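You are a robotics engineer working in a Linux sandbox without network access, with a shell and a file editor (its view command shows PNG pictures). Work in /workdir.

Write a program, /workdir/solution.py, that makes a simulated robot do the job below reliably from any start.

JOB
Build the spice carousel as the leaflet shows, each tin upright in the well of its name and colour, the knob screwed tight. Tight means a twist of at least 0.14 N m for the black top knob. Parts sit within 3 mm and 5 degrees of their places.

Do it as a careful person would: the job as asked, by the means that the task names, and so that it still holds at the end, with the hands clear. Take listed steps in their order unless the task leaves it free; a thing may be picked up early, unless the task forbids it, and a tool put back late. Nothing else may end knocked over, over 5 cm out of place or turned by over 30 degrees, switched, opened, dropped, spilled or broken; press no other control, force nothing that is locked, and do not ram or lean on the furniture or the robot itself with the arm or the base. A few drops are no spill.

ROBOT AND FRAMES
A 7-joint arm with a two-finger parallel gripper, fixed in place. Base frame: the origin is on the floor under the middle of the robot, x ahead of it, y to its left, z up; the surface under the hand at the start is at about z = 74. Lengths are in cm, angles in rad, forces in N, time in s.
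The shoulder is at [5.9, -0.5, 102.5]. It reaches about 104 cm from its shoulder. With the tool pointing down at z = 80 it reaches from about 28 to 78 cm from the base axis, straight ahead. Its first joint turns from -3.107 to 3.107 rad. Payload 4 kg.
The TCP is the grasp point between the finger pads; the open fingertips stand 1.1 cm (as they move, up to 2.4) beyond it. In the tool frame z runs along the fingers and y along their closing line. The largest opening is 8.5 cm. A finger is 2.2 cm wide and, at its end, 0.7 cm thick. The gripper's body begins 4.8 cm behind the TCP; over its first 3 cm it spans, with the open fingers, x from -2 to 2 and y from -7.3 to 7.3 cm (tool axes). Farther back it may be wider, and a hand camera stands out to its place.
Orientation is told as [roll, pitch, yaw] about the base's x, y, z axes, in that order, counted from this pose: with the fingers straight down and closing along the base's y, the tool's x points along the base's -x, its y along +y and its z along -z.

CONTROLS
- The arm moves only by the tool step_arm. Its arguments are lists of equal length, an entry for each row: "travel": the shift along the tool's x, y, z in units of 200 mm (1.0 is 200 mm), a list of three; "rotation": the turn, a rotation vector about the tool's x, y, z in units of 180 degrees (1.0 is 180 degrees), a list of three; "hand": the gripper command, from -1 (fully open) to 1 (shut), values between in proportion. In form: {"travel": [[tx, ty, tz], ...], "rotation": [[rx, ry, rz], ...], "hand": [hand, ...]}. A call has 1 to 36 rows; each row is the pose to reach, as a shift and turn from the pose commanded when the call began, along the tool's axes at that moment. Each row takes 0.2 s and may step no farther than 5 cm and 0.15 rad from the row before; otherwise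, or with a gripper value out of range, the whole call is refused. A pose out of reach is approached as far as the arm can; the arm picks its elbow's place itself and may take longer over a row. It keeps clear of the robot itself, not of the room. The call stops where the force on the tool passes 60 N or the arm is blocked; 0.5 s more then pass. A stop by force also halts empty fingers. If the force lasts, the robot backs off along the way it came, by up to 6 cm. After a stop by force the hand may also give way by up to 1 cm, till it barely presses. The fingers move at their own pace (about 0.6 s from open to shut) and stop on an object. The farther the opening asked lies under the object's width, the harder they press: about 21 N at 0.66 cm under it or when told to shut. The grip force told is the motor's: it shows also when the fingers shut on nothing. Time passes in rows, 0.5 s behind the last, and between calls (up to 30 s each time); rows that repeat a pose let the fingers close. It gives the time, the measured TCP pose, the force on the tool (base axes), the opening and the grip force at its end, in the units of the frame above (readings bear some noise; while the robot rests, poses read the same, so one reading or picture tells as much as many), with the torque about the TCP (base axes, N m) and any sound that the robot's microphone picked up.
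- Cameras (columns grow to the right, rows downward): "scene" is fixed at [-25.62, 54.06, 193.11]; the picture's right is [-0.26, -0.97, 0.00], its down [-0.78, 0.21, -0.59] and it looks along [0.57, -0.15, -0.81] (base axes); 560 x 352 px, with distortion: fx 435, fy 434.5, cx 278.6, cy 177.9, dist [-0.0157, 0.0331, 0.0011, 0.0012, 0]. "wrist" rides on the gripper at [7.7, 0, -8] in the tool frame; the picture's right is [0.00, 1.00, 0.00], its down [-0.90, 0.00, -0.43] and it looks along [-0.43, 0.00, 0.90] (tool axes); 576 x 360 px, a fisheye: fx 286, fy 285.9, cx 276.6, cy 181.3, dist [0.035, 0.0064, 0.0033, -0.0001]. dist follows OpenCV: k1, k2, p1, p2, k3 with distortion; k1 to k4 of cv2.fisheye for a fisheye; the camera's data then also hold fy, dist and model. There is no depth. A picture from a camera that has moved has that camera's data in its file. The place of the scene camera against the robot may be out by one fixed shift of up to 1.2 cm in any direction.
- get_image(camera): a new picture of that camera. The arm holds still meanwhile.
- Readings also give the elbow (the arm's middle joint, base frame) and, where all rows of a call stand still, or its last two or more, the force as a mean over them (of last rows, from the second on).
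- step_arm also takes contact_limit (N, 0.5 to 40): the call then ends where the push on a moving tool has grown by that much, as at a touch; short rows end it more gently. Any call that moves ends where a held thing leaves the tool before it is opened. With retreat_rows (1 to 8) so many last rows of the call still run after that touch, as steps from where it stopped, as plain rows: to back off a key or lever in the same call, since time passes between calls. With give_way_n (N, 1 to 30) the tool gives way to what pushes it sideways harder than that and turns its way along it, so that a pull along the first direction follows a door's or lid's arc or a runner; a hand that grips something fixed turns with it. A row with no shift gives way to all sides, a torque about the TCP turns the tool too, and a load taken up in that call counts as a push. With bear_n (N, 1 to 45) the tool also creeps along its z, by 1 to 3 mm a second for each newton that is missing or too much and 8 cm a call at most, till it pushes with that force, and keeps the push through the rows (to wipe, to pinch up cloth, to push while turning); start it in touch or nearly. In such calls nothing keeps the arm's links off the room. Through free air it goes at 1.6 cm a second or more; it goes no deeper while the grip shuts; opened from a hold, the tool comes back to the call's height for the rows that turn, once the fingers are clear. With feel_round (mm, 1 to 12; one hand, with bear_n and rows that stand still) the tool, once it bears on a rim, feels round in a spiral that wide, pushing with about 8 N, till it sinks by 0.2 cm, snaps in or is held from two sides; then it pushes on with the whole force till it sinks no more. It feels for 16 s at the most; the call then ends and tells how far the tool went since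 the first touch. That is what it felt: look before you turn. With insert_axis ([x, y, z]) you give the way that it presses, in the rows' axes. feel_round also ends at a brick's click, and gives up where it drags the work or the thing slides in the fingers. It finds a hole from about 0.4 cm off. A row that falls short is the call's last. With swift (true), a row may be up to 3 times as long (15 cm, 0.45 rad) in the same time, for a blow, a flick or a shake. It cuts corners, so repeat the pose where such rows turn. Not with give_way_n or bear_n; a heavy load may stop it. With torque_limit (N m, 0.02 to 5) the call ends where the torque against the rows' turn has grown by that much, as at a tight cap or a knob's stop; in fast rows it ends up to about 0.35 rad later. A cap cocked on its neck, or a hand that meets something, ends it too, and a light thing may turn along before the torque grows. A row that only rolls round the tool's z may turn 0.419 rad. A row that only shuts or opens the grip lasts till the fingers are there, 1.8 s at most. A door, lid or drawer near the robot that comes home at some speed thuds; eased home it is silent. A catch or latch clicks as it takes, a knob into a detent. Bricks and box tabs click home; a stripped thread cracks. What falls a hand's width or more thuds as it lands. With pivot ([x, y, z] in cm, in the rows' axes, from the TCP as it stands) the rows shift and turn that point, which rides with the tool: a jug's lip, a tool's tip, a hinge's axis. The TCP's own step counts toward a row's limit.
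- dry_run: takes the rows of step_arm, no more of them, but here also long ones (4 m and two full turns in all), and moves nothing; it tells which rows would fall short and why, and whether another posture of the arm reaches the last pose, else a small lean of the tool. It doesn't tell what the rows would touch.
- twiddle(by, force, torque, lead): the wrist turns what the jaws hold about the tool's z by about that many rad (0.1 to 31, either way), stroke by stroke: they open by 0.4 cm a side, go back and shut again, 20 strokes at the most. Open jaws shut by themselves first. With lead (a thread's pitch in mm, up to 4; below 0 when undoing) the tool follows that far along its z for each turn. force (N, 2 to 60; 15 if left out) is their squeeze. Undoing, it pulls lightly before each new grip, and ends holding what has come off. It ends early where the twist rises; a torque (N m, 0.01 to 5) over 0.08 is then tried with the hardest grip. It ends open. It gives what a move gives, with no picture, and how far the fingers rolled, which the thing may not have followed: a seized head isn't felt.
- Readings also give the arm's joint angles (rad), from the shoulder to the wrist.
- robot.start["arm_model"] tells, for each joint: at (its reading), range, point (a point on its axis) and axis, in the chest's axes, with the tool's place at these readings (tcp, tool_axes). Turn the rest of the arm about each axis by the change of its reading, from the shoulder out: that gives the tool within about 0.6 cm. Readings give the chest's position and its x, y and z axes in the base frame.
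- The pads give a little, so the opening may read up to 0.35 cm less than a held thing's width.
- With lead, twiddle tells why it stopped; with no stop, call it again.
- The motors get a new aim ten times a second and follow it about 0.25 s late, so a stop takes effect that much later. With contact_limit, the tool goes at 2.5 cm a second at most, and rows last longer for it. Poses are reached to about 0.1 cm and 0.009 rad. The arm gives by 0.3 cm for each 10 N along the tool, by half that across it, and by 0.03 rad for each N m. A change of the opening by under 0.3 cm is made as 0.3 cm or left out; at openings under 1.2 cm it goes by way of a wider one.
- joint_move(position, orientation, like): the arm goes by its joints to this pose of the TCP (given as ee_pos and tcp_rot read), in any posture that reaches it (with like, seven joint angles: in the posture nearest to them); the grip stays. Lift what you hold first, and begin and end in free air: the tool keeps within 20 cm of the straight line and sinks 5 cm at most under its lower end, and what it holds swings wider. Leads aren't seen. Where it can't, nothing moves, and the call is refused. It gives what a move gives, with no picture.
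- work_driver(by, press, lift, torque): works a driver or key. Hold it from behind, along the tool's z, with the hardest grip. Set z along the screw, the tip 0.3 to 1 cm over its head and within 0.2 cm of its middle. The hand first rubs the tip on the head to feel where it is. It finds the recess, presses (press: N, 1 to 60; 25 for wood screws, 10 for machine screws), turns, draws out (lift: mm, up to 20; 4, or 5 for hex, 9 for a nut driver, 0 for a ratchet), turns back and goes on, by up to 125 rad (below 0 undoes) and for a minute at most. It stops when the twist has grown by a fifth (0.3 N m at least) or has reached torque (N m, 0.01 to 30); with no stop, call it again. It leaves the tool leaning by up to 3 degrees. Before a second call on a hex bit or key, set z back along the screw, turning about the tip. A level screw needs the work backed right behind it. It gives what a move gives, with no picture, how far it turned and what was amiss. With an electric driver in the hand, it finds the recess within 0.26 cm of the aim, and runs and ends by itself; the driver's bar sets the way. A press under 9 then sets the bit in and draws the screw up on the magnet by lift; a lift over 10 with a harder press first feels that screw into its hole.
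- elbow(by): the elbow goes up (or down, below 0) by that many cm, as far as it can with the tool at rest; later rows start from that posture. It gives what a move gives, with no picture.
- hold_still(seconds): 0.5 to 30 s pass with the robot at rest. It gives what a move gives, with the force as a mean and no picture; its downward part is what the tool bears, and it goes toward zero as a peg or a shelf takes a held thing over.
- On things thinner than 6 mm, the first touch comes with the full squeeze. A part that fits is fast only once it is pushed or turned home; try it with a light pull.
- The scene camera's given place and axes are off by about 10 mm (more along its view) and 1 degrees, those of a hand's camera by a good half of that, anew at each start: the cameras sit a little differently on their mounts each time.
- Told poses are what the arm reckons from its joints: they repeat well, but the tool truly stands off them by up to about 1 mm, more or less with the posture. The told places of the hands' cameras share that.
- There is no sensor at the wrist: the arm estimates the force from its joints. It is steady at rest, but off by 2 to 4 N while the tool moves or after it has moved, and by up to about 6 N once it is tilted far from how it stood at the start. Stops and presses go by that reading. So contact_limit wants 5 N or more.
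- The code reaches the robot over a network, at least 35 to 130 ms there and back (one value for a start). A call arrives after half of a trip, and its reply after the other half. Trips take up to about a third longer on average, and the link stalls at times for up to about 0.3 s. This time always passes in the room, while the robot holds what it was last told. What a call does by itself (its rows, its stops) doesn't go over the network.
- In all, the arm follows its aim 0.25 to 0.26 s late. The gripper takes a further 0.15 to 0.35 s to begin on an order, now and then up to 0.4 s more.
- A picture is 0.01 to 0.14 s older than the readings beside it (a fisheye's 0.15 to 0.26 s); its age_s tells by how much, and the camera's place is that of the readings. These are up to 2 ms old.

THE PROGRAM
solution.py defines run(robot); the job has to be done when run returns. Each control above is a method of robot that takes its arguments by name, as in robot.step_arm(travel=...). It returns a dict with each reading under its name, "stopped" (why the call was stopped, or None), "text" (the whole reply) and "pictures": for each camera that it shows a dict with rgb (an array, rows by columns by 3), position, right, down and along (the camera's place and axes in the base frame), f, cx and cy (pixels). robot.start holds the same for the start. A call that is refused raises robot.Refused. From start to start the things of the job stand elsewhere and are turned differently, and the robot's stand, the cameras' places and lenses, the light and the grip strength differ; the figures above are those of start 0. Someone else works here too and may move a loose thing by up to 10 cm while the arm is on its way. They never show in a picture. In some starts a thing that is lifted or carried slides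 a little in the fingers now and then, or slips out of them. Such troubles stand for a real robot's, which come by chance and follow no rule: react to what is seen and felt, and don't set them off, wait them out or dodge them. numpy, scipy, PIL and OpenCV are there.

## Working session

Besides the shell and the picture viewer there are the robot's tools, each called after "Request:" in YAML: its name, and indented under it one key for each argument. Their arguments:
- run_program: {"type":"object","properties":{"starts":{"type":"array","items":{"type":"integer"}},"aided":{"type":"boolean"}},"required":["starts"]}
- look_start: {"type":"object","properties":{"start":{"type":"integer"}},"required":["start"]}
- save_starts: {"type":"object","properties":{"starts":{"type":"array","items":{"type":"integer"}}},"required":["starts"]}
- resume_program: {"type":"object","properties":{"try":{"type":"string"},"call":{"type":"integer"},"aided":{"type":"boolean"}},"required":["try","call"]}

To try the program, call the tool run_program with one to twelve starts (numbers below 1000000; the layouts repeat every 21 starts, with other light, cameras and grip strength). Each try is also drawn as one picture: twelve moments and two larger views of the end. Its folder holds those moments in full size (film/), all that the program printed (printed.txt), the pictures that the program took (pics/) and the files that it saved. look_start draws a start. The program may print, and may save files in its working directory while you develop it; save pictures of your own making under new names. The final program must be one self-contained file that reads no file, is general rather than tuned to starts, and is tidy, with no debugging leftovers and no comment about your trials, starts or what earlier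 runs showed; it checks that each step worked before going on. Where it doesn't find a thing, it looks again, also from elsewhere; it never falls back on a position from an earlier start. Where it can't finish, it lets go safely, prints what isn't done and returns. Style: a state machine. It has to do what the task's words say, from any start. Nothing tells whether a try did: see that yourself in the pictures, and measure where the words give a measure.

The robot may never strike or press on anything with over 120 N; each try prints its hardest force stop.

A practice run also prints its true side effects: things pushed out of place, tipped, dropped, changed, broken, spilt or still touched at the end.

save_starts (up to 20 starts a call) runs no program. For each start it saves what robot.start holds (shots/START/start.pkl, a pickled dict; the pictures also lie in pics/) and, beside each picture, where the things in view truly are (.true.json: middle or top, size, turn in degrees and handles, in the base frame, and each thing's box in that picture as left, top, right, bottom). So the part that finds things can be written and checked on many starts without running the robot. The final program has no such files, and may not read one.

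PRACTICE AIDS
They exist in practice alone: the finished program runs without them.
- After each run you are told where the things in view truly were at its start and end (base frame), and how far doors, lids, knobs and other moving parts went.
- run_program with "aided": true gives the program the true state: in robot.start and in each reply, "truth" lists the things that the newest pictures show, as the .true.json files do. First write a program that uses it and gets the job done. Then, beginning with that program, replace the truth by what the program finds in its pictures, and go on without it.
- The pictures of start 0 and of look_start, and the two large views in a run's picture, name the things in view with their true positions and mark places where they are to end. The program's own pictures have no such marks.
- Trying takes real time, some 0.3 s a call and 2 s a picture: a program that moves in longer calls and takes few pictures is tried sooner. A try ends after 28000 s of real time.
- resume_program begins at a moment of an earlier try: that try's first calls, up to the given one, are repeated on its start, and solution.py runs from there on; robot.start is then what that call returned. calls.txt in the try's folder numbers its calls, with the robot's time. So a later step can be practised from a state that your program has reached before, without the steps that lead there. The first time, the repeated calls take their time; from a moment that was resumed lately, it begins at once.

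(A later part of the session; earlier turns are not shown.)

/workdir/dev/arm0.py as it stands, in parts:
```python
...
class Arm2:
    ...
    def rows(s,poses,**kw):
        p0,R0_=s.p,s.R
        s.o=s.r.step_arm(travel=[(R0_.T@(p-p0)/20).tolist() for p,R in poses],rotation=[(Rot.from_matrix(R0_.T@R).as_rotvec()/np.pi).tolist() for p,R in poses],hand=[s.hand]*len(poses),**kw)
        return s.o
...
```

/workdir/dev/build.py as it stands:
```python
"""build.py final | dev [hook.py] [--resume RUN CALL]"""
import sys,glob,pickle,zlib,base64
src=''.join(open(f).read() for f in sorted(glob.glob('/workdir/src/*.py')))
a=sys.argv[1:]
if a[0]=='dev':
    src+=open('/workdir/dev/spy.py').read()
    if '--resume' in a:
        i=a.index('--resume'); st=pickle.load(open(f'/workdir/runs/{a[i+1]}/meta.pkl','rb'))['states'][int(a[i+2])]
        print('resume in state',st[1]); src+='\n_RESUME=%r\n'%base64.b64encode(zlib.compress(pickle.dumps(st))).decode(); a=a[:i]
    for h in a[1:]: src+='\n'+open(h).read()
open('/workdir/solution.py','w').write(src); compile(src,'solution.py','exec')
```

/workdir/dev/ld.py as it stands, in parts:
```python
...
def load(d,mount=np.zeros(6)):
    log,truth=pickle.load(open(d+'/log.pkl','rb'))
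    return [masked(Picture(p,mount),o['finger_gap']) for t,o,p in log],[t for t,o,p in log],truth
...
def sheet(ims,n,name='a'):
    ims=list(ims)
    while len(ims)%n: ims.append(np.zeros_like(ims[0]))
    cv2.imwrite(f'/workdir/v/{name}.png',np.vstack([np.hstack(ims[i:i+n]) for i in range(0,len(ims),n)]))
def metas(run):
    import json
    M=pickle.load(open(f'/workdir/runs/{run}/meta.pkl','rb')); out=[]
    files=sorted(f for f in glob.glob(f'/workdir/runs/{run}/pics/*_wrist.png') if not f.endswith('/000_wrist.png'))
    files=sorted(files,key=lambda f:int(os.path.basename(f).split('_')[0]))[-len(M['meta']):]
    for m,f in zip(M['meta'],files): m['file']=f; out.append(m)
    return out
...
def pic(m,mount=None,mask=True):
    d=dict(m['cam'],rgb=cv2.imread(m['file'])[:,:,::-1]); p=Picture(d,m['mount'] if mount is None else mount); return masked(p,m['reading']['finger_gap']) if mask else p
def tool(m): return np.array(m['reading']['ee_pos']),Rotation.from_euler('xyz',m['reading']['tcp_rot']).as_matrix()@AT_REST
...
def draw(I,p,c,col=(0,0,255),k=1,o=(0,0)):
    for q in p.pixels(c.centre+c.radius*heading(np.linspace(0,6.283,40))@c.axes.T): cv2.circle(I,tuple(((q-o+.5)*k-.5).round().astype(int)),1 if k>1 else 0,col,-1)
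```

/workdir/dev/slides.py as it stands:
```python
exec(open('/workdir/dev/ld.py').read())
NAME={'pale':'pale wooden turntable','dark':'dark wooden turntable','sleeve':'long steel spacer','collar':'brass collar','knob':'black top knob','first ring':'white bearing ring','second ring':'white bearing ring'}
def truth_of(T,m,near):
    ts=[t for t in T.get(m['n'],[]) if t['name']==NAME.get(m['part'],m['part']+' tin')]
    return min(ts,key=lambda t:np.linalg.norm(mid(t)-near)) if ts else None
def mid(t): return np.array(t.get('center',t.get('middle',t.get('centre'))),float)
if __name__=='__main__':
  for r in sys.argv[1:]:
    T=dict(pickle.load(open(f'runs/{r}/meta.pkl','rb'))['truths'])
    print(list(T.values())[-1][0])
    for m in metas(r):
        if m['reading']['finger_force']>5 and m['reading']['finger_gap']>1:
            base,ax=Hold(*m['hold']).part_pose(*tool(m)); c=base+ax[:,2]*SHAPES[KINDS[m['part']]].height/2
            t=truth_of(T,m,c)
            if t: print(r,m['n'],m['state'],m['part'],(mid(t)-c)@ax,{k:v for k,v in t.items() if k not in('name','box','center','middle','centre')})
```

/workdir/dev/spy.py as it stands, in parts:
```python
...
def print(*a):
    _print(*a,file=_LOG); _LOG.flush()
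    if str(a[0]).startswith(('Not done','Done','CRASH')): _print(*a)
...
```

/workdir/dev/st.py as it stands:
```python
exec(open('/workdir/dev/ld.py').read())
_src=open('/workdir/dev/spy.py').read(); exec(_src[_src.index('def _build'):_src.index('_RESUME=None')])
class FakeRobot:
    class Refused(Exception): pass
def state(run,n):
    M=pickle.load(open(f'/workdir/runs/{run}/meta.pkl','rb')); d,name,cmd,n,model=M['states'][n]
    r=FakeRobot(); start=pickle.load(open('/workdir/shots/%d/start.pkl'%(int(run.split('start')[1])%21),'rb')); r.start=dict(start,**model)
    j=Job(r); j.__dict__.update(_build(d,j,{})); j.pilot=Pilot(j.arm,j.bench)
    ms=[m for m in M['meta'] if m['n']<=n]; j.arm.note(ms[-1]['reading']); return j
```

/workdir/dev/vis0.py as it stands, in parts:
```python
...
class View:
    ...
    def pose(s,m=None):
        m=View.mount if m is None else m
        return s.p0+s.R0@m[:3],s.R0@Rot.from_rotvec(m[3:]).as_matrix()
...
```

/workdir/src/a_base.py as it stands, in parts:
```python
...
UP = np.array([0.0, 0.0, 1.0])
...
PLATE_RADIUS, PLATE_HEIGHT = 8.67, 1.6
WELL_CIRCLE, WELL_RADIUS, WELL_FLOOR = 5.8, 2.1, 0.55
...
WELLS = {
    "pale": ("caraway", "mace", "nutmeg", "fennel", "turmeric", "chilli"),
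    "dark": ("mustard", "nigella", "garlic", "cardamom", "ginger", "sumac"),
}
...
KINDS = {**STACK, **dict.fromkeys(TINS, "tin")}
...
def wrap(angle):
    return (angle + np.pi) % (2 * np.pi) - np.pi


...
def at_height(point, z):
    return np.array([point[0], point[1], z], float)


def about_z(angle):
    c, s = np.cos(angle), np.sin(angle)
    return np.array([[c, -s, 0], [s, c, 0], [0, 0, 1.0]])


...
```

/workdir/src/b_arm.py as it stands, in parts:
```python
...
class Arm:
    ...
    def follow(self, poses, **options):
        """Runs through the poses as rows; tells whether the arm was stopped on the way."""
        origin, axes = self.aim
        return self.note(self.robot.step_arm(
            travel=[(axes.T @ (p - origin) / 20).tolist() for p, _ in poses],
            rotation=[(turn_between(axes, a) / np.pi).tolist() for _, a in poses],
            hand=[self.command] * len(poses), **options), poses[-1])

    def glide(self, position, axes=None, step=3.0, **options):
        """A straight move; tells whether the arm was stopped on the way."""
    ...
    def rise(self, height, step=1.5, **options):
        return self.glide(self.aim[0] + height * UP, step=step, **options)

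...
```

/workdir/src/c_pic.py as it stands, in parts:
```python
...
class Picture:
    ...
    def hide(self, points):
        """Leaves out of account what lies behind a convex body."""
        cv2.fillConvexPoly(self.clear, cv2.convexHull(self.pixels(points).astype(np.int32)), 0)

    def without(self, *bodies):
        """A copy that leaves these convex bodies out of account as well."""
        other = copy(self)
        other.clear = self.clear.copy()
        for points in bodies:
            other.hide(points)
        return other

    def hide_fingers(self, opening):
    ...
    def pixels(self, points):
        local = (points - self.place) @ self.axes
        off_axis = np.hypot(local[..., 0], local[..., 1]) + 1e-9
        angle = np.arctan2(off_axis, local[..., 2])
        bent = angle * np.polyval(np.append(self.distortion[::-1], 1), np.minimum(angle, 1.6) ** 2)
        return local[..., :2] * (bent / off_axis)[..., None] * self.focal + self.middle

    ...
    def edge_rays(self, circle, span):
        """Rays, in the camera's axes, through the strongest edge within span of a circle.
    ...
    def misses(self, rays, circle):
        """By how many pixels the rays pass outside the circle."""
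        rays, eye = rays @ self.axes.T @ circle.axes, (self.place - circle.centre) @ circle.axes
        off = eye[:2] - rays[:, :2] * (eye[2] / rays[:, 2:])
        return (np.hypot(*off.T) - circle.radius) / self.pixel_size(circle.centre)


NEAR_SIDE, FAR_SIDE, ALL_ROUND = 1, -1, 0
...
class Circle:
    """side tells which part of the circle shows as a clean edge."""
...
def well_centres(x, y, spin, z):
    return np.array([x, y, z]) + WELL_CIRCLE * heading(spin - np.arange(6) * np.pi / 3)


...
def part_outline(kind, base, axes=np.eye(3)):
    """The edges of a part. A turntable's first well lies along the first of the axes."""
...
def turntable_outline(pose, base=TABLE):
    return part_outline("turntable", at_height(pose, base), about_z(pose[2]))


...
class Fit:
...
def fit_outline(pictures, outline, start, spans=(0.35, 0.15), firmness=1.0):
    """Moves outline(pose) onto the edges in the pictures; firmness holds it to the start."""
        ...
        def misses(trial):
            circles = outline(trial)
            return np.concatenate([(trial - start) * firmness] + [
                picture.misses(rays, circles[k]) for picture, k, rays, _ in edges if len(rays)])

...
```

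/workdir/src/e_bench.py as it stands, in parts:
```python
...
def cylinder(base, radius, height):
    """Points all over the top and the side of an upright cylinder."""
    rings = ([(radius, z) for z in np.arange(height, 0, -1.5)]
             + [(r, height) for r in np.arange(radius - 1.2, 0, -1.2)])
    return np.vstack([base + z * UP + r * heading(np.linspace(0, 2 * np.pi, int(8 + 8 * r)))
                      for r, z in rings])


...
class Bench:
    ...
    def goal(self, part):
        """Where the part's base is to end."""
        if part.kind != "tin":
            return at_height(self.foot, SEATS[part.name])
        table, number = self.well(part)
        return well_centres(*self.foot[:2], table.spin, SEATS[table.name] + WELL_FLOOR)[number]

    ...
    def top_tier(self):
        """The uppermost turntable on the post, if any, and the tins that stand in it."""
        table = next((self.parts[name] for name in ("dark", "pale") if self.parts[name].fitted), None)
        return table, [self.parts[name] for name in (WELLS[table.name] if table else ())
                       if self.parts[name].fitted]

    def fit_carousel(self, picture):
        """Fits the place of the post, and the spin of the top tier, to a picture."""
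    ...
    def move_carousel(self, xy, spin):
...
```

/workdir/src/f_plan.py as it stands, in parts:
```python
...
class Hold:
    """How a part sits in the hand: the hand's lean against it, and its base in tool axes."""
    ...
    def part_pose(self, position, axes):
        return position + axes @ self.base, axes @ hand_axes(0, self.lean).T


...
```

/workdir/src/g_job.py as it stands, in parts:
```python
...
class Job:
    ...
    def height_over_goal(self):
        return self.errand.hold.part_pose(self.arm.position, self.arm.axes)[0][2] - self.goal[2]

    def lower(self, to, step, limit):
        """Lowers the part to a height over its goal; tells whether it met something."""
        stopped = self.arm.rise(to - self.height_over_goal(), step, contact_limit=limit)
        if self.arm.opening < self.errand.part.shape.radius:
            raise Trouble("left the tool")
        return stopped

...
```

```bash
cd /workdir
cat > /tmp/t.py <<'E'
exec(open('/workdir/dev/slides.py').read().split("if __name__")[0])
exec(open('/workdir/dev/st.py').read())
R=[]
for r in ('017_start3','017_start4'):
  M=pickle.load(open(f'runs/{r}/meta.pkl','rb')); T=dict(M['truths'])
  off={}
  for m in metas(r):
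    if m['state']=='carry' and KINDS[m['part']]=='tin':
        n=max(k for k in M['states'] if k<m['n']); j=state(r,n); B=j.bench; part=B.parts[m['part']]
        hold=Hold(*m['hold']); base,ax=hold.part_pose(*tool(m)); c=base+ax[:,2]*2.75
        t=truth_of(T,m,c); tt={x['name']:x for x in T.get(m['n'],[])}
        tb='pale' if m['part'] in WELLS['pale'] else 'dark'; w=tt[NAME[tb]]
        p=pic(m,mask=False)
        hf=fit_outline([p],lambda s:part_outline('tin',base+ax[:,1:]@s,ax),[0,0.],spans=(.25,.12))
        p.hide_fingers(4); p.hide(cylinder(base,2.15,5.6))
        fit=B.fit_carousel(p); B.move_carousel(fit.pose,fit.pose[2]); g=B.goal(part)
        table,tins=B.top_tier(); p2=p.without(*(cylinder(x.place,2.2,5.6) for x in tins))
        lf=fit_outline([p2],lambda xy:[Circle(at_height(xy,g[2]-WELL_FLOOR+PLATE_HEIGHT),WELL_RADIUS,NEAR_SIDE),Circle(at_height(xy,g[2]),WELL_RADIUS-.05,FAR_SIDE)],g[:2],spans=(.25,.12),firmness=5)
        k=WELLS[tb].index(m['part'])
        sp=np.radians(w['yaw'])+np.radians(210); sp=sp+np.round(wrap(table.spin-sp)/(np.pi/3))*np.pi/3
        tw=well_centres(*mid(w)[:2],sp,0)[k]; need=(tw-mid(t))[:2]
        A=ax[:2,:2]
        e1=((g-base)[:2]-need)@A; e2=((at_height(lf.pose,0)-base)[:2]-need)@A; e3=e1-[0,hf.pose[0]]; e4=e2-[0,hf.pose[0]]
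        R.append([e1,e2,e3,e4]); print(r,m['part'][:5],e1,e2,round(hf.pose[0],2),lf.agreeing,lf.due,round(np.degrees(wrap(table.spin-sp)),1))
R=np.array(R); print(R.mean(0),np.sqrt((R**2).mean(0)))
E
python3 /tmp/t.py
```

```text
017_start3 caraw [-0.19 -0.13] [-0.2  -0.13] -0.03 28 40 -0.3
017_start3 mace [ 0.01 -0.04] [ 0.01 -0.04] -0.08 28 40 0.2
017_start3 nutme [-0.08  0.  ] [-0.09 -0.02] -0.03 25 41 0.2
017_start3 fenne [-0.27 -0.12] [-0.27 -0.12] -0.05 26 38 0.1
017_start3 turme [-0.17  0.03] [-0.13 -0.07] -0.04 23 41 -1.4
017_start3 chill [-0.18 -0.04] [-0.19 -0.05] 0.04 30 37 0.3
017_start3 musta [-0.16 -0.15] [-0.17 -0.29] -0.05 31 42 0.1
017_start3 nigel [-0.13 -0.07] [-0.13 -0.06] -0.06 24 39 -0.0
017_start3 garli [-0.14 -0.15] [-0.28 -0.08] -0.06 13 20 -0.0
017_start3 carda [ 0.05 -0.16] [ 0.   -0.19] -0.05 26 39 -0.2
017_start3 ginge [-0.18 -0.1 ] [-0.18  0.05] -0.04 28 39 -0.3
017_start3 sumac [-0.37  0.03] [-0.39  0.03] -0.0 19 36 -3.4
017_start4 caraw [-0.11 -0.05] [-0.11 -0.02] -0.1 26 40 0.5
017_start4 mace [-0.05 -0.08] [-0.04 -0.06] -0.09 32 42 0.5
017_start4 nutme [-0.05 -0.01] [-0.1  -0.06] -0.03 31 40 0.1
017_start4 fenne [-0.11 -0.06] [-0.11 -0.04] -0.07 25 32 -0.1
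017_start4 turme [-0.01 -0.11] [-0.   -0.08] -0.1 24 40 0.5
017_start4 chill [-0.13 -0.04] [-0.14 -0.03] -0.09 20 21 0.9
017_start4 musta [-0.13 -0.2 ] [-0.01 -0.08] -0.08 25 41 1.4
017_start4 nigel [-0.06 -0.11] [-0.05 -0.06] -0.09 26 32 0.4
017_start4 garli [-0.06 -0.16] [-0.06 -0.19] -0.05 25 31 0.9
017_start4 carda [-0.03 -0.11] [-0.01 -0.07] -0.09 25 31 0.4
017_start4 ginge [-0.09 -0.16] [-0.07 -0.01] -0.09 28 40 -0.3
017_start4 sumac [ 0.09 -0.15] [ 0.06 -0.21] -0.08 29 42 0.9
[[-0.11 -0.09]
 [-0.11 -0.08]
 [-0.11 -0.03]
 [-0.11 -0.02]] [[0.14 0.11]
 [0.15 0.11]
 [0.14 0.07]
 [0.15 0.08]]
```

```bash
cd /workdir && cat > /tmp/t2.py <<'E'
exec(open('/workdir/dev/slides.py').read().split("if __name__")[0])
exec(open('/workdir/dev/st.py').read())
for r in ('017_start3','017_start4'):
  M=pickle.load(open(f'runs/{r}/meta.pkl','rb')); T=dict(M['truths']); rows={}
  ms=metas(r); print(r,ms[-1]['mount'].round(4).tolist())
  for m in ms:
    if not m['part'] or KINDS[m['part']]!='tin' or m['state'] not in('reach','grasp','carry','confirm'): continue
    P,A=tool(m); X=A[:,1]; Y=X*[1,1,0]; Y/=np.linalg.norm(Y); F=np.array([np.cross(UP,Y),Y,UP]).T  # camera side, tool y, up
    p=pic(m,mask=False)
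    if m['state']=='carry': base,ax=Hold(*m['hold']).part_pose(P,A)
    else: base,ax=m['place'],np.eye(3)
    t=truth_of(T,m,base+2.75*UP)
    if t is None: continue
    tb=mid(t)-2.75*UP+[0,0,0.03]
    f2=fit_outline([p],lambda s:part_outline('tin',base+F[:,:2]@s,ax),[0,0.],spans=(.35,.15,.1))
    f3=fit_outline([p],lambda s:part_outline('tin',base+F@s,ax),[*f2.pose,0.],spans=(.15,.1))
    rows.setdefault(m['state'],[]).append([*((base-tb)@F+[*f2.pose,0]),*((base-tb)@F+f3.pose)])
  for k,v in rows.items(): v=np.array(v); print(k,len(v),'est-true',v.mean(0),'sd',v.std(0))
E
python3 /tmp/t2.py
```

```text
017_start3 [-0.0686, -0.1556, 0.0094, 0.0045, 0.0014, -0.0016]
reach 12 est-true [ 0.01  0.01  0.02 -0.04  0.01 -0.05] sd [0.05 0.04 0.   0.05 0.04 0.06]
grasp 12 est-true [ 0.03  0.01  0.02 -0.05  0.02 -0.06] sd [0.05 0.04 0.   0.04 0.04 0.03]
carry 12 est-true [ 0.02  0.01 -0.03 -0.05  0.02 -0.11] sd [0.04 0.04 0.03 0.05 0.03 0.05]
confirm 12 est-true [-0.06  0.01 -0.11 -0.03  0.01 -0.04] sd [0.06 0.05 0.07 0.06 0.04 0.08]
017_start4 [0.1832, -0.314, -1.2163, 0.0141, 0.0011, -0.0021]
reach 12 est-true [-0.08  0.07  0.02 -0.06  0.07  0.05] sd [0.05 0.02 0.   0.04 0.02 0.06]
grasp 12 est-true [-0.1   0.08  0.02 -0.08  0.08  0.05] sd [0.05 0.03 0.   0.04 0.03 0.03]
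carry 12 est-true [-0.08  0.06 -0.01 -0.05  0.06  0.02] sd [0.05 0.04 0.03 0.04 0.04 0.06]
confirm 12 est-true [-0.12  0.03 -0.11 -0.12  0.03 -0.08] sd [0.06 0.05 0.07 0.12 0.04 0.21]
```

```bash
cd /workdir && cat > /tmp/t3.py <<'E'
exec(open('/workdir/dev/slides.py').read().split("if __name__")[0])
exec(open('/workdir/dev/st.py').read())
ims=[]
for r in ('017_start3','017_start4'):
  M=pickle.load(open(f'runs/{r}/meta.pkl','rb')); T=dict(M['truths'])
  for m in metas(r):
    if m['state']=='carry' and m['part'] in('caraway','mace','mustard','fennel'):
        n=max(k for k in M['states'] if k<m['n']); j=state(r,n); B=j.bench; part=B.parts[m['part']]
        hold=Hold(*m['hold']); base,ax=hold.part_pose(*tool(m))
        p=pic(m); p.hide(cylinder(base,2.15,5.6))
        fit=B.fit_carousel(p); B.move_carousel(fit.pose,fit.pose[2]); g=B.goal(part)
        table,tins=B.top_tier(); p2=p.without(*(cylinder(x.place,2.2,5.6) for x in tins))
        f=fit_outline([p2],lambda v:turntable_outline(v[:3],table.place[2]+v[3]),[*fit.pose,0],spans=(.25,.15,.1))
        print(r,m['part'],(f.pose[:2]-fit.pose[:2])@ax[:2,:2],round(f.pose[3],2),fit.agreeing,f.agreeing,f.due)
        c=p.pixels(g+UP).astype(int); o=c-48; K=4
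        I=cv2.imread(m['file'])[o[1]:o[1]+96,o[0]:o[0]+96]
        I=(255*(I/255.)**0.7).astype('u1'); I=cv2.resize(I,None,fx=K,fy=K,interpolation=cv2.INTER_CUBIC)
        draw(I,p,Circle(g+1.05*UP,2.1,0),(0,0,255),K,o); draw(I,p,Circle(g,2.05,0),(0,255,0),K,o); ims.append(I)
sheet(ims,4)
E
python3 /tmp/t3.py
```

```text
017_start3 caraway [-0.   -0.01] -0.01 131 134 186
017_start3 mace [0. 0.] 0.01 143 145 196
017_start3 fennel [ 0.02 -0.01] 0.08 124 128 204
017_start3 mustard [0.03 0.02] 0.09 199 222 380
017_start4 caraway [0.03 0.02] 0.09 142 143 202
017_start4 mace [0.03 0.02] 0.09 140 146 192
017_start4 fennel [ 0.02 -0.  ] 0.12 128 132 189
017_start4 mustard [0.05 0.12] 0.19 210 236 401
```

View /workdir/v/a.png

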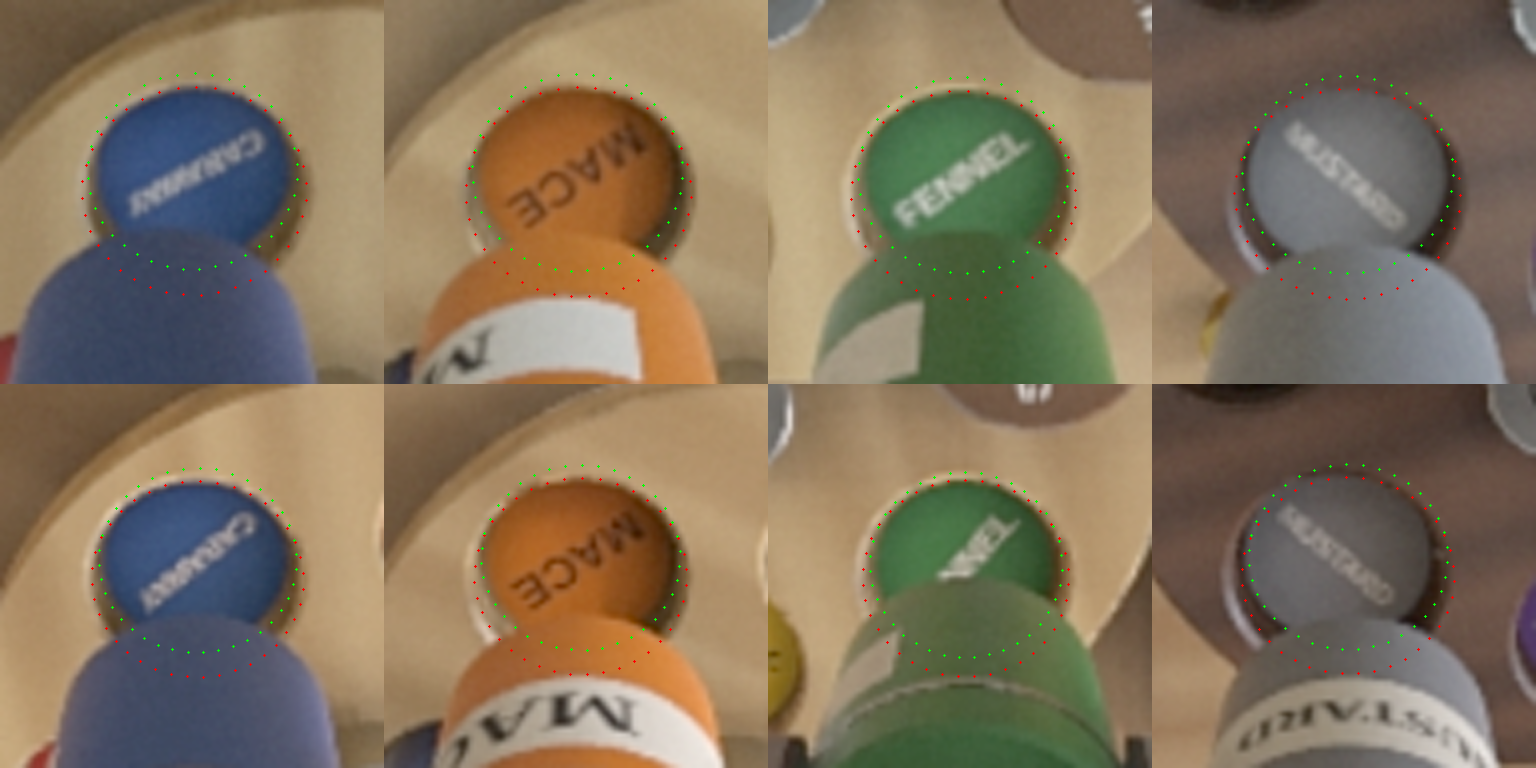

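```bash
cd /workdir && cat > /tmp/t4.py <<'E'
exec(open('/workdir/dev/slides.py').read().split("if __name__")[0])
exec(open('/workdir/dev/st.py').read())
D=[]
for r in ('017_start3','017_start4'):
  M=pickle.load(open(f'runs/{r}/meta.pkl','rb')); T=dict(M['truths'])
  for m in metas(r):
    if m['state']=='carry' and KINDS[m['part']]=='tin':
        n=max(k for k in M['states'] if k<m['n']); j=state(r,n); B=j.bench; part=B.parts[m['part']]
        hold=Hold(*m['hold']); base,ax=hold.part_pose(*tool(m))
        p=pic(m,mask=False)
        hf=fit_outline([p],lambda s:part_outline('tin',base+ax[:,1:]@s,ax),[0,0.],spans=(.25,.12))
        p.hide_fingers(4); p.hide(cylinder(base,2.15,5.6))
        fit=B.fit_carousel(p); B.move_carousel(fit.pose,fit.pose[2])
        table,tins=B.top_tier(); p2=p.without(*(cylinder(x.place,2.2,5.6) for x in tins))
        t=truth_of(T,m,base+2.75*UP); tt={x['name']:x for x in T.get(m['n'],[])}; w=tt[NAME[table.name]]
        k=WELLS[table.name].index(m['part'])
        sp=np.radians(w['yaw'])+np.radians(210); sp=sp+np.round(wrap(table.spin-sp)/(np.pi/3))*np.pi/3
        need=(well_centres(*mid(w)[:2],sp,0)[k]-mid(t))[:2]
        D.append(dict(p=p2,pose=fit.pose,z=table.place[2],k=k,need=need,base=base+ax[:,1]*hf.pose[0],A=ax[:2,:2],r=r,name=m['part']))
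def outline(v,pose,z,tilt=(0,0)):
    ax=Rotation.from_rotvec([*tilt,0]).as_matrix()@about_z(pose[2]); b=at_height(pose,z); W=well_centres(0,0,0,0)
    return [Circle(b+ax@(v[1]*UP),v[0],FAR_SIDE,ax)]+[Circle(b+ax@(w+v[3]*UP),v[2],NEAR_SIDE,ax) for w in W]+[Circle(b+ax@(w+v[5]*UP),v[4],FAR_SIDE,ax) for w in W]
def evaluate(v,free=False):
    R=[];S=[]
    for d in D:
        if free: f=fit_outline([d['p']],lambda s:outline(v,s[:3],d['z']+s[3]/5,s[4:]/60),[*d['pose'],0,0,0],spans=(.3,.15),firmness=np.array([1,1,1,3,3,3]))
        else: f=fit_outline([d['p']],lambda s:outline(v,s,d['z']),d['pose'],spans=(.3,.15))
        g=well_centres(*f.pose[:3],0)[d['k']]; R.append(((g-d['base'])[:2]-d['need'])@d['A']); S.append(f.share)
    R=np.array(R); print(np.array(v),free,'mean',R[:12].mean(0),R[12:].mean(0),'rms',np.sqrt((R**2).mean(0)),'max',np.hypot(*R.T).max().round(2),'share',np.mean(S).round(3))
v=np.array([8.67,1.6,2.1,1.6,2.05,.55]); evaluate(v)
P=[d['pose'].copy() for d in D]
for it in range(4):
    E=[[(i,d['p'].edge_rays(c,.2 if it<2 else .14)[0]) for i,c in enumerate(outline(v,P[n],d['z']))] for n,d in enumerate(D)]
    def res(u,n,pose): cs=outline(u,pose,D[n]['z']); return np.concatenate([D[n]['p'].misses(r,cs[i]) for i,r in E[n] if len(r)])
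    for rep in range(3):
        v=least_squares(lambda u:np.concatenate([res(u,n,P[n]) for n in range(len(D))]),v,loss='cauchy',f_scale=.6).x
        P=[least_squares(lambda q:res(v,n,q),P[n],loss='cauchy',f_scale=.6).x for n in range(len(D))]
    evaluate(v)
evaluate(v,True)
pickle.dump(v,open('/tmp/wellv.pkl','wb'))
for v in ([8.67,1.6,2.1,1.45,1.97,.55],[8.67,1.6,2.0,1.6,1.97,.55],[8.67,1.6,2.0,1.6,1.95,.45]): evaluate(v)
E
time python3 /tmp/t4.py
```

```text
[8.67 1.6  2.1  1.6  2.05 0.55] False mean [-0.15 -0.04] [-0.05 -0.  ] rms [0.14 0.06] max 0.37 share 0.654
[8.69 1.67 2.08 1.61 2.02 0.41] False mean [-0.13 -0.04] [-0.04  0.  ] rms [0.13 0.07] max 0.39 share 0.762
[8.69 1.69 2.07 1.6  1.98 0.47] False mean [-0.13 -0.03] [-0.03  0.  ] rms [0.13 0.07] max 0.39 share 0.771
[8.69 1.69 2.07 1.61 1.95 0.54] False mean [-0.13 -0.03] [-0.03  0.  ] rms [0.13 0.07] max 0.36 share 0.769
[8.69 1.7  2.07 1.61 1.94 0.57] False mean [-0.14 -0.03] [-0.03  0.  ] rms [0.14 0.07] max 0.5 share 0.774
[8.69 1.7  2.07 1.61 1.94 0.57] True mean [-0.14 -0.03] [-0.02  0.01] rms [0.13 0.06] max 0.34 share 0.787
[8.67 1.6  2.1  1.45 1.97 0.55] False mean [-0.18 -0.05] [-0.09 -0.  ] rms [0.17 0.08] max 0.41 share 0.697
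[8.67 1.6  2.   1.6  1.97 0.55] False mean [-0.07 -0.03] [ 0.03 -0.  ] rms [0.1  0.07] max 0.27 share 0.68
[8.67 1.6  2.   1.6  1.95 0.45] False mean [-0.07 -0.05] [ 0.01 -0.01] rms [0.09 0.08] max 0.26 share 0.657
real	0m9.313s
user	0m12.054s
sys	0m0.168s
```

```bash
cd /workdir && python3 - <<'E'
s=open('/tmp/t4.py').read()
s=s[:s.index('def outline')].replace("D.append(dict(","D.append(dict(full=p,tins=tins,")
s+='''
def outline(v,pose,z,d,tilt=(0,0)):
    ax=Rotation.from_rotvec([*tilt,0]).as_matrix()@about_z(pose[2]); b=at_height(pose,z); W=well_centres(0,0,0,0)
    return [Circle(b+ax@(v[1]*UP),v[0],FAR_SIDE,ax)]+[Circle(b+ax@(w+v[3]*UP),v[2],NEAR_SIDE,ax) for w in W]+[Circle(b+ax@(w+v[5]*UP),v[4],FAR_SIDE,ax) for w in W],[Circle(b+ax@(w+5.97*UP),1.97,FAR_SIDE,ax) for w in W[:d['k']]]
def evaluate(v,free,tins):
    R=[]
    for d in D:
        x=np.array([*d['pose'],0,0,0.]); x0=x.copy()
        def ol(s): return outline(v,s[:3],d['z']+s[3]*free,d,s[4:]*free)
        for span in(.35,.15):
            a,b=ol(x); E=[(0,i,d['p'],d['p'].edge_rays(c,span)[0]) for i,c in enumerate(a)]+[(1,i,d['full'],d['full'].edge_rays(c,span)[0]) for i,c in enumerate(b) if tins]
            def f(s): o=ol(s); return np.concatenate([(s-x0)*[1,1,1,10,60,60]]+[p.misses(r,o[g][i]) for g,i,p,r in E if len(r)])
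            x=least_squares(f,x,loss='cauchy',f_scale=.6).x
        g=well_centres(*x[:3],0)[d['k']]; R.append(((g-d['base'])[:2]-d['need'])@d['A'])
    R=np.array(R); print(np.array(v),free,tins,'mean',R[:12].mean(0),R[12:].mean(0),'rms',np.sqrt((R**2).mean(0)),np.sort(np.hypot(*R.T))[-4:])
for v in ([8.69,1.68,2.07,1.6,1.95,.55],[8.69,1.68,2.03,1.62,1.97,.5]):
  for free in (0,1):
    for tins in (0,1): evaluate(v,free,tins)
'''
open('/tmp/t5.py','w').write(s)
E
python3 /tmp/t5.py
```

```text
[8.69 1.68 2.07 1.6  1.95 0.55] 0 0 mean [-0.13 -0.03] [-0.03  0.  ] rms [0.13 0.06] [0.19 0.22 0.24 0.37]
[8.69 1.68 2.07 1.6  1.95 0.55] 0 1 mean [-0.09 -0.05] [-0.03 -0.  ] rms [0.1  0.07] [0.17 0.18 0.21 0.25]
[8.69 1.68 2.07 1.6  1.95 0.55] 1 0 mean [-0.14 -0.03] [-0.01  0.01] rms [0.13 0.06] [0.22 0.23 0.25 0.35]
[8.69 1.68 2.07 1.6  1.95 0.55] 1 1 mean [-0.1  -0.05] [-0.02  0.01] rms [0.11 0.06] [0.16 0.18 0.23 0.27]
[8.69 1.68 2.03 1.62 1.97 0.5 ] 0 0 mean [-0.1  -0.03] [0.   0.01] rms [0.11 0.07] [0.17 0.18 0.21 0.35]
[8.69 1.68 2.03 1.62 1.97 0.5 ] 0 1 mean [-0.07 -0.04] [-0.01  0.  ] rms [0.09 0.07] [0.15 0.16 0.2  0.22]
[8.69 1.68 2.03 1.62 1.97 0.5 ] 1 0 mean [-0.13 -0.03] [0.01 0.01] rms [0.13 0.06] [0.2  0.21 0.24 0.42]
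[8.69 1.68 2.03 1.62 1.97 0.5 ] 1 1 mean [-0.09 -0.04] [-0.01  0.01] rms [0.1  0.07] [0.17 0.18 0.2  0.25]
```

```bash
cd /workdir && cp -r src /tmp/src_old && cp -r dev /tmp/dev_old && cat > /tmp/hook_knob.py <<'E'
def _hook(j,state):
    a=j.arm; r=j.robot; P0,A0=a.aim
    def tr():
        o=r.get_image(camera='wrist')
        print('   truth',[(t['centre'],t['yaw'],t['tilt']) for t in o['truth'] if 'knob' in t['name'] or 'foot' in t['name']],a.position)
    def turn(by,**k):
        p,ax=a.aim; n=int(abs(by)/.3)+1
        return a.follow([(p-UP*0.15*by*s/6.28,ax@about_z(by*s)) for s in list(np.arange(1,n+1)/n)+[1]],**k)
    print(a.joints); tr()
    for off in (0.6,0.45,0.3,0.2,0.0):
        print('OFFSET',off)
        a.glide(P0+[off,0,0],A0); j.lower(0.0,0.3,6); print('  at',j.height_over_goal()); tr()
        turn(2.0,bear_n=6); print('  turned',j.height_over_goal()); tr()
        s=a.rise(0.9,0.15,contact_limit=7); print('  pulled',s,j.height_over_goal()); tr()
        if s:
            a.rise(-0.2,0.1); turn(-2.8); s=a.rise(0.9,0.15,contact_limit=7); print('  undone',s,j.height_over_goal())
            if s: break
        a.glide(at_height(a.aim[0],P0[2]))
    return None
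_HOOK=_hook
E
python3 dev/build.py dev /tmp/hook_knob.py --resume 017_start4 489
```

```text
resume in state screw_knob
```

Request:
resume_program:
  try: "017_start4"
  call: 489
  aided: true

```text
start 4: the program ran to its end; ended at 830 s after 45 calls; force stops 0; side effects: spice knob is still touched; picture: runs/020_start4/film.png
truly, at the start (base frame, cm): carousel foot middle [58.2, 33.3, 84.3], turned 48.0 degrees; chilli tin middle [85.8, -9.0, 76.7], turned -18.0 degrees; turmeric tin middle [27.7, 55.8, 76.7], turned -92.0 degrees; fennel tin middle [76.8, -8.0, 76.7], turned -151.0 degrees; nutmeg tin middle [20.9, 59.7, 76.7], turned -159.0 degrees; mace tin middle [19.7, 40.6, 76.7], turned -164.0 degrees; caraway tin middle [74.6, -16.0, 76.7], turned -94.0 degrees; pale wooden turntable middle [43.8, 48.1, 75.8], turned -45.0 degrees; white bearing ring middle [44.4, 28.3, 74.5], turned 92.0 degrees; sumac tin middle [30.3, 37.1, 76.7], turned -115.0 degrees; ginger tin middle [71.1, -2.3, 76.7], turned -142.0 degrees; cardamom tin middle [22.5, 47.5, 76.7], turned -154.0 degrees; garlic tin middle [62.9, -7.5, 76.7], turned 66.0 degrees; nigella tin middle [81.0, 8.1, 76.7], turned -39.0 degrees; mustard tin middle [9.9, 58.2, 76.7], turned 164.0 degrees; dark wooden turntable middle [72.1, 19.8, 75.8], turned -45.0 degrees
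truly, at the end (base frame, cm): carousel foot middle [58.3, 33.3, 84.3], turned 48.0 degrees; turmeric tin middle [55.1, 28.4, 80.8], turned -138.0 degrees; fennel tin middle [60.8, 27.9, 80.8], turned -80.0 degrees; nutmeg tin middle [64.2, 32.7, 80.8], turned -114.0 degrees; pale wooden turntable middle [58.3, 33.2, 79.3], turned -95.0 degrees; sumac tin middle [55.2, 28.3, 91.2], turned 174.0 degrees; ginger tin middle [61.1, 28.0, 91.2], turned -61.0 degrees; cardamom tin middle [64.0, 33.0, 91.2], turned 98.0 degrees; garlic tin middle [61.4, 38.0, 91.2], turned 95.0 degrees; nigella tin middle [55.6, 38.3, 91.2], turned 32.0 degrees; mustard tin middle [52.6, 33.5, 91.2], turned 114.0 degrees; dark wooden turntable middle [58.3, 33.2, 89.7], turned -32.0 degrees; brass collar middle [58.3, 33.2, 92.5], turned -101.0 degrees; black top knob middle [58.2, 33.2, 97.7], turned 108.0 degrees; carousel leaflet middle [79.6, 51.8, 87.3], turned -42.0 degrees
Done in 135 s, 534 calls, fitted 18
```

```bash
cd /workdir && grep -v "^   #.*hold_still\|picture" runs/020_start4/log.txt | cut -c1-300
```

```text
== screw_knob after #490 ('knob', 0, '') 1s
[ 0.56  0.81 -0.02  0.79  0.02  1.54 -0.01]
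   truth [([58.2, 33.3, 84.3], 48.0, 0)] [58.22 33.06 99.98]
OFFSET 0.6
   #493 step_arm {'contact_limit': 6} t763 [58.79 33.04 98.51] F [0.  2.2 3.5] gap 3.41 stopped in row 7: TOUCH
  at 1.2102660276539723
   truth [([58.2, 33.3, 84.3], 48.0, 0)] [58.79 33.04 98.51]
   #495 step_arm {'bear_n': 6} t767 [58.83 33.01 98.51] F [ 0.9 -2.   5.2] gap 3.41 
  turned 1.2102484790923427
   truth [([58.2, 33.3, 84.3], 48.0, 0)] [58.83 33.01 98.51]
   #497 step_arm {'contact_limit': 7} t769 [58.77 33.08 98.96] F [0.6 2.2 0.5] gap 3.41 
  pulled None 1.6603089148175911
   truth [([58.2, 33.3, 84.3], 48.0, 0)] [58.77 33.08 98.96]
OFFSET 0.45
   #501 step_arm {'contact_limit': 6} t776 [58.69 33.04 98.49] F [0.5 1.1 1.6] gap 3.41 stopped in row 8: TOUCH
  at 1.190256278456303
   truth [([58.2, 33.3, 84.3], 48.0, 0)] [58.69 33.04 98.49]
   #503 step_arm {'bear_n': 6} t780 [58.73 32.97 98.53] F [1.3 2.  4.7] gap 3.41 
  turned 1.2304668512404788
   truth [([58.2, 33.3, 84.3], 48.0, 0)] [58.73 32.97 98.53]
   #505 step_arm {'contact_limit': 7} t782 [58.67 33.03 98.94] F [2.  1.1 0.5] gap 3.41 
  pulled None 1.6403264634143113
   truth [([58.2, 33.3, 84.3], 48.0, 0)] [58.67 33.03 98.94]
OFFSET 0.3
   #509 step_arm {'contact_limit': 6} t790 [58.51 33.09 98.5 ] F [ 0.5 -0.5  3.1] gap 3.41 stopped in row 9: TOUCH
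  at 1.2003264634143136
   truth [([58.2, 33.3, 84.3], 48.0, 0)] [58.51 33.09 98.5 ]
   #511 step_arm {'bear_n': 6} t794 [58.57 33.04 98.51] F [2.4 1.3 4. ] gap 3.41 
  turned 1.2103440209427134
   truth [([58.2, 33.3, 84.3], 48.0, 0)] [58.57 33.04 98.51]
   #513 step_arm {'contact_limit': 7} t796 [58.52 33.11 99.05] F [-1.   2.9 -0.2] gap 3.41 
  pulled None 1.7502348396054686
   truth [([58.2, 33.3, 84.3], 48.0, 0)] [58.52 33.11 99.05]
OFFSET 0.2
   #517 step_arm {'contact_limit': 6} t803 [58.43 32.98 98.48] F [2.1 1.1 2.5] gap 3.41 stopped in row 8: TOUCH
  at 1.1802728566600251
   truth [([58.2, 33.3, 84.3], 48.0, 0)] [58.43 32.98 98.48]
   #519 step_arm {'bear_n': 6} t807 [58.38 32.96 98.48] F [0.3 1.6 6. ] gap 3.41 
  turned 1.1804336952415184
   truth [([58.2, 33.3, 84.3], 48.0, 0)] [58.38 32.96 98.48]
   #521 step_arm {'contact_limit': 7} t809 [58.44 33.02 98.99] F [ 1.   0.6 -0.4] gap 3.41 
  pulled None 1.6903264634143085
   truth [([58.2, 33.3, 84.3], 48.0, 0)] [58.44 33.02 98.99]
OFFSET 0.0
   #525 step_arm {'contact_limit': 6} t816 [58.25 33.05 98.5 ] F [-1.5  0.4  2.7] gap 3.41 stopped in row 8: TOUCH
  at 1.200480491152362
   truth [([58.2, 33.3, 84.3], 48.0, 0)] [58.25 33.05 98.5 ]
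   #527 step_arm {'bear_n': 6} t820 [58.22 33.32 98.34] F [3.3 4.3 5.7] gap 3.35 
  turned 1.0402562784563116
   truth [([58.3, 33.3, 84.3], 48.0, 0)] [58.22 33.32 98.34]
   #529 step_arm {'contact_limit': 7} t822 [58.22 33.32 98.34] F [4.7 3.4 1.3] gap 3.35 stopped in row 7: TOUCH
  pulled stopped in row 7: the force on the tool changed by as much as was asked; the commanded pose now lies on the row's line, as far along as the tool got 1.0402562784563116
   truth [([58.3, 33.3, 84.3], 48.0, 0)] [58.22 33.32 98.34]
   #533 step_arm {'contact_limit': 7} t829 [58.2  33.06 99.08] F [1.7 2.6 0.8] gap 3.35 
  undone None 1.7803849493019896
Done in 135 s, 534 calls, fitted 18
```

```bash
cd /workdir && cat > /tmp/hook_knob.py <<'E'
def _hook(j,state):
    a=j.arm; r=j.robot; P0,A0=a.aim
    def turn(by,**k):
        p,ax=a.aim; n=int(abs(by)/.3)+1
        return a.follow([(p-UP*0.15*by*s/6.28,ax@about_z(by*s)) for s in list(np.arange(1,n+1)/n)+[1]],**k)
    for off in ([0.4,0.1,0],[-0.3,0.5,0],[0,0.25,0],[0,-0.3,0]):
        print('OFFSET',off)
        a.glide(P0+off,A0); j.lower(0.0,0.3,6); print('  at',j.height_over_goal())
        a.follow([a.aim]*3,bear_n=8,feel_round=5); print('  felt',j.height_over_goal())
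        turn(1.5); print('  turned',j.height_over_goal(),a.position)
        s=a.rise(1.0,0.15,contact_limit=8); print('  pulled',bool(s),j.height_over_goal())
        if s:
            a.rise(-0.2,0.1); turn(-2.8); s=a.rise(0.9,0.15,contact_limit=7); print('  undone',bool(s),j.height_over_goal())
            if s: break
        a.glide(at_height(a.aim[0],P0[2]))
    return None
_HOOK=_hook
E
python3 dev/build.py dev /tmp/hook_knob.py --resume 017_start4 489
```

```text
resume in state screw_knob
```

Request:
resume_program:
  try: "017_start4"
  call: 489

```text
start 4: the program ran to its end; ended at 860 s after 37 calls; force stops 0; side effects: spice knob is still touched; picture: runs/021_start4/film.png
truly, at the start (base frame, cm): carousel foot middle [58.2, 33.3, 84.3], turned 48.0 degrees; chilli tin middle [85.8, -9.0, 76.7], turned -18.0 degrees; turmeric tin middle [27.7, 55.8, 76.7], turned -92.0 degrees; fennel tin middle [76.8, -8.0, 76.7], turned -151.0 degrees; nutmeg tin middle [20.9, 59.7, 76.7], turned -159.0 degrees; mace tin middle [19.7, 40.6, 76.7], turned -164.0 degrees; caraway tin middle [74.6, -16.0, 76.7], turned -94.0 degrees; pale wooden turntable middle [43.8, 48.1, 75.8], turned -45.0 degrees; white bearing ring middle [44.4, 28.3, 74.5], turned 92.0 degrees; sumac tin middle [30.3, 37.1, 76.7], turned -115.0 degrees; ginger tin middle [71.1, -2.3, 76.7], turned -142.0 degrees; cardamom tin middle [22.5, 47.5, 76.7], turned -154.0 degrees; garlic tin middle [62.9, -7.5, 76.7], turned 66.0 degrees; nigella tin middle [81.0, 8.1, 76.7], turned -39.0 degrees; mustard tin middle [9.9, 58.2, 76.7], turned 164.0 degrees; dark wooden turntable middle [72.1, 19.8, 75.8], turned -45.0 degrees
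truly, at the end (base frame, cm): carousel foot middle [58.2, 33.3, 84.3], turned 48.0 degrees; turmeric tin middle [55.0, 28.4, 80.8], turned -138.0 degrees; fennel tin middle [60.8, 27.9, 80.8], turned -80.0 degrees; nutmeg tin middle [64.1, 32.8, 80.8], turned -114.0 degrees; pale wooden turntable middle [58.3, 33.2, 79.3], turned -95.0 degrees; sumac tin middle [55.1, 28.4, 91.2], turned 174.0 degrees; ginger tin middle [60.9, 28.2, 91.2], turned -61.0 degrees; cardamom tin middle [64.0, 33.1, 91.2], turned 98.0 degrees; garlic tin middle [61.3, 38.1, 91.2], turned 95.0 degrees; nigella tin middle [55.6, 38.4, 91.2], turned 31.0 degrees; mustard tin middle [52.5, 33.5, 91.2], turned 114.0 degrees; dark wooden turntable middle [58.3, 33.3, 89.7], turned -32.0 degrees; brass collar middle [58.2, 33.3, 92.5], turned -102.0 degrees; black top knob middle [58.2, 33.3, 97.5], turned 137.0 degrees; carousel leaflet middle [79.6, 51.8, 87.3], turned -42.0 degrees
Done in 168 s, 526 calls, fitted 18
```

```bash
cd /workdir && grep -v "^   #.*hold_still\|picture" runs/021_start4/log.txt | cut -c1-330
```

```text
== screw_knob after #490 ('knob', 0, '') 1s
OFFSET [0.4, 0.1, 0]
   #492 step_arm {'contact_limit': 6} t763 [58.57 33.17 98.5 ] F [1.1 0.5 2.4] gap 3.41 stopped in row 8: TOUCH
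  at 1.2002660276539672
   #493 step_arm {'bear_n': 8, 'feel_round': 5} t772 [58.22 33.27 98.36] F [-1.3  0.6  1.5] gap 3.41 mean force: [1.59, -0.79, 8.42] | the tool went since the first touch: [-0.32, 0.13, -0.14] | stopped in row 3: it sank and bears again, or is held from two sides; the commanded pose is now the measured one
  felt 1.0607914531576483
  turned 1.0305360473016947 [58.22 33.26 98.33]
   #495 step_arm {'contact_limit': 8} t776 [58.21 33.26 98.33] F [-1.9  0.2 -1.2] gap 3.41 stopped in row 5: TOUCH
  pulled True 1.0304366153307427
   #498 step_arm {'contact_limit': 7} t783 [58.26 33.32 99.16] F [ 2.7  0.9 -1.1] gap 3.41 
  undone False 1.8604044568590439
OFFSET [-0.3, 0.5, 0]
   #501 step_arm {'contact_limit': 6} t789 [57.91 33.57 98.52] F [-0.7  1.5  1.8] gap 3.41 stopped in row 8: TOUCH
  at 1.2201948729716605
   #502 step_arm {'bear_n': 8, 'feel_round': 5} t799 [58.26 33.27 98.38] F [-0.5  1.3  2.1] gap 3.35 mean force: [-0.48, 1.24, 8.77] | the tool went since the first touch: [0.35, -0.28, -0.13] | stopped in row 3: it sank and bears again, or is held from two sides; the commanded pose is now the measured one
  felt 1.0803849493019868
  turned 1.0503927486659563 [58.26 33.25 98.35]
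   #504 step_arm {'contact_limit': 8} t802 [58.26 33.25 98.35] F [1.2 1.1 0.1] gap 3.35 stopped in row 6: TOUCH
  pulled True 1.0503927486659563
   #507 step_arm {'contact_limit': 7} t809 [58.29 33.3  99.14] F [-0.9 -0.2 -0.9] gap 3.35 
  undone False 1.8405282480196234
OFFSET [0, 0.25, 0]
   #510 step_arm {'contact_limit': 6} t815 [58.23 33.29 98.39] F [0.1 1.3 3.1] gap 3.35 stopped in row 7: TOUCH
  at 1.0903167141971721
   #511 step_arm {'bear_n': 8, 'feel_round': 5} t824 [58.19 33.29 98.38] F [ 2.2 -1.2  0.6] gap 3.35 mean force: [1.48, 1.11, 9.19] | the tool went since the first touch: [-0.04, 0.0, -0.01] | stopped in row 3: it sank and bears again, or is held from two sides; the commanded pose is now the measured one
  felt 1.0803236287460862
  turned 1.0502611754839961 [58.19 33.28 98.35]
   #513 step_arm {'contact_limit': 8} t828 [58.2  33.28 98.35] F [2.3 1.8 0. ] gap 3.35 stopped in row 6: TOUCH
  pulled True 1.0502143806260449
   #516 step_arm {'contact_limit': 7} t834 [58.13 33.46 99.13] F [ 0.1  1.1 -1. ] gap 3.35 
  undone False 1.831012787883239
OFFSET [0, -0.3, 0]
   #519 step_arm {'contact_limit': 6} t840 [58.25 32.71 98.51] F [-0.3  0.2  1.4] gap 3.35 stopped in row 8: TOUCH
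  at 1.2104044568590524
   #520 step_arm {'bear_n': 8, 'feel_round': 5} t849 [58.19 33.27 98.35] F [3.2 2.7 2.7] gap 3.35 mean force: [1.29, 1.45, 9.34] | the tool went since the first touch: [-0.03, 0.56, -0.14] | stopped in row 3: it sank and bears again, or is held from two sides; the commanded pose is now the measured one
  felt 1.0503089805310708
  turned 1.0209240454446586 [58.19 33.27 98.32]
   #522 step_arm {'contact_limit': 8} t852 [58.19 33.27 98.32] F [ 0.4  0.5 -1.7] gap 3.35 stopped in row 5: TOUCH
  pulled True 1.0209240454446586
   #525 step_arm {'contact_limit': 7} t859 [58.15 33.22 99.17] F [ 0.4  1.4 -1.2] gap 3.35 
  undone False 1.870595573885467
Done in 168 s, 526 calls, fitted 18
```

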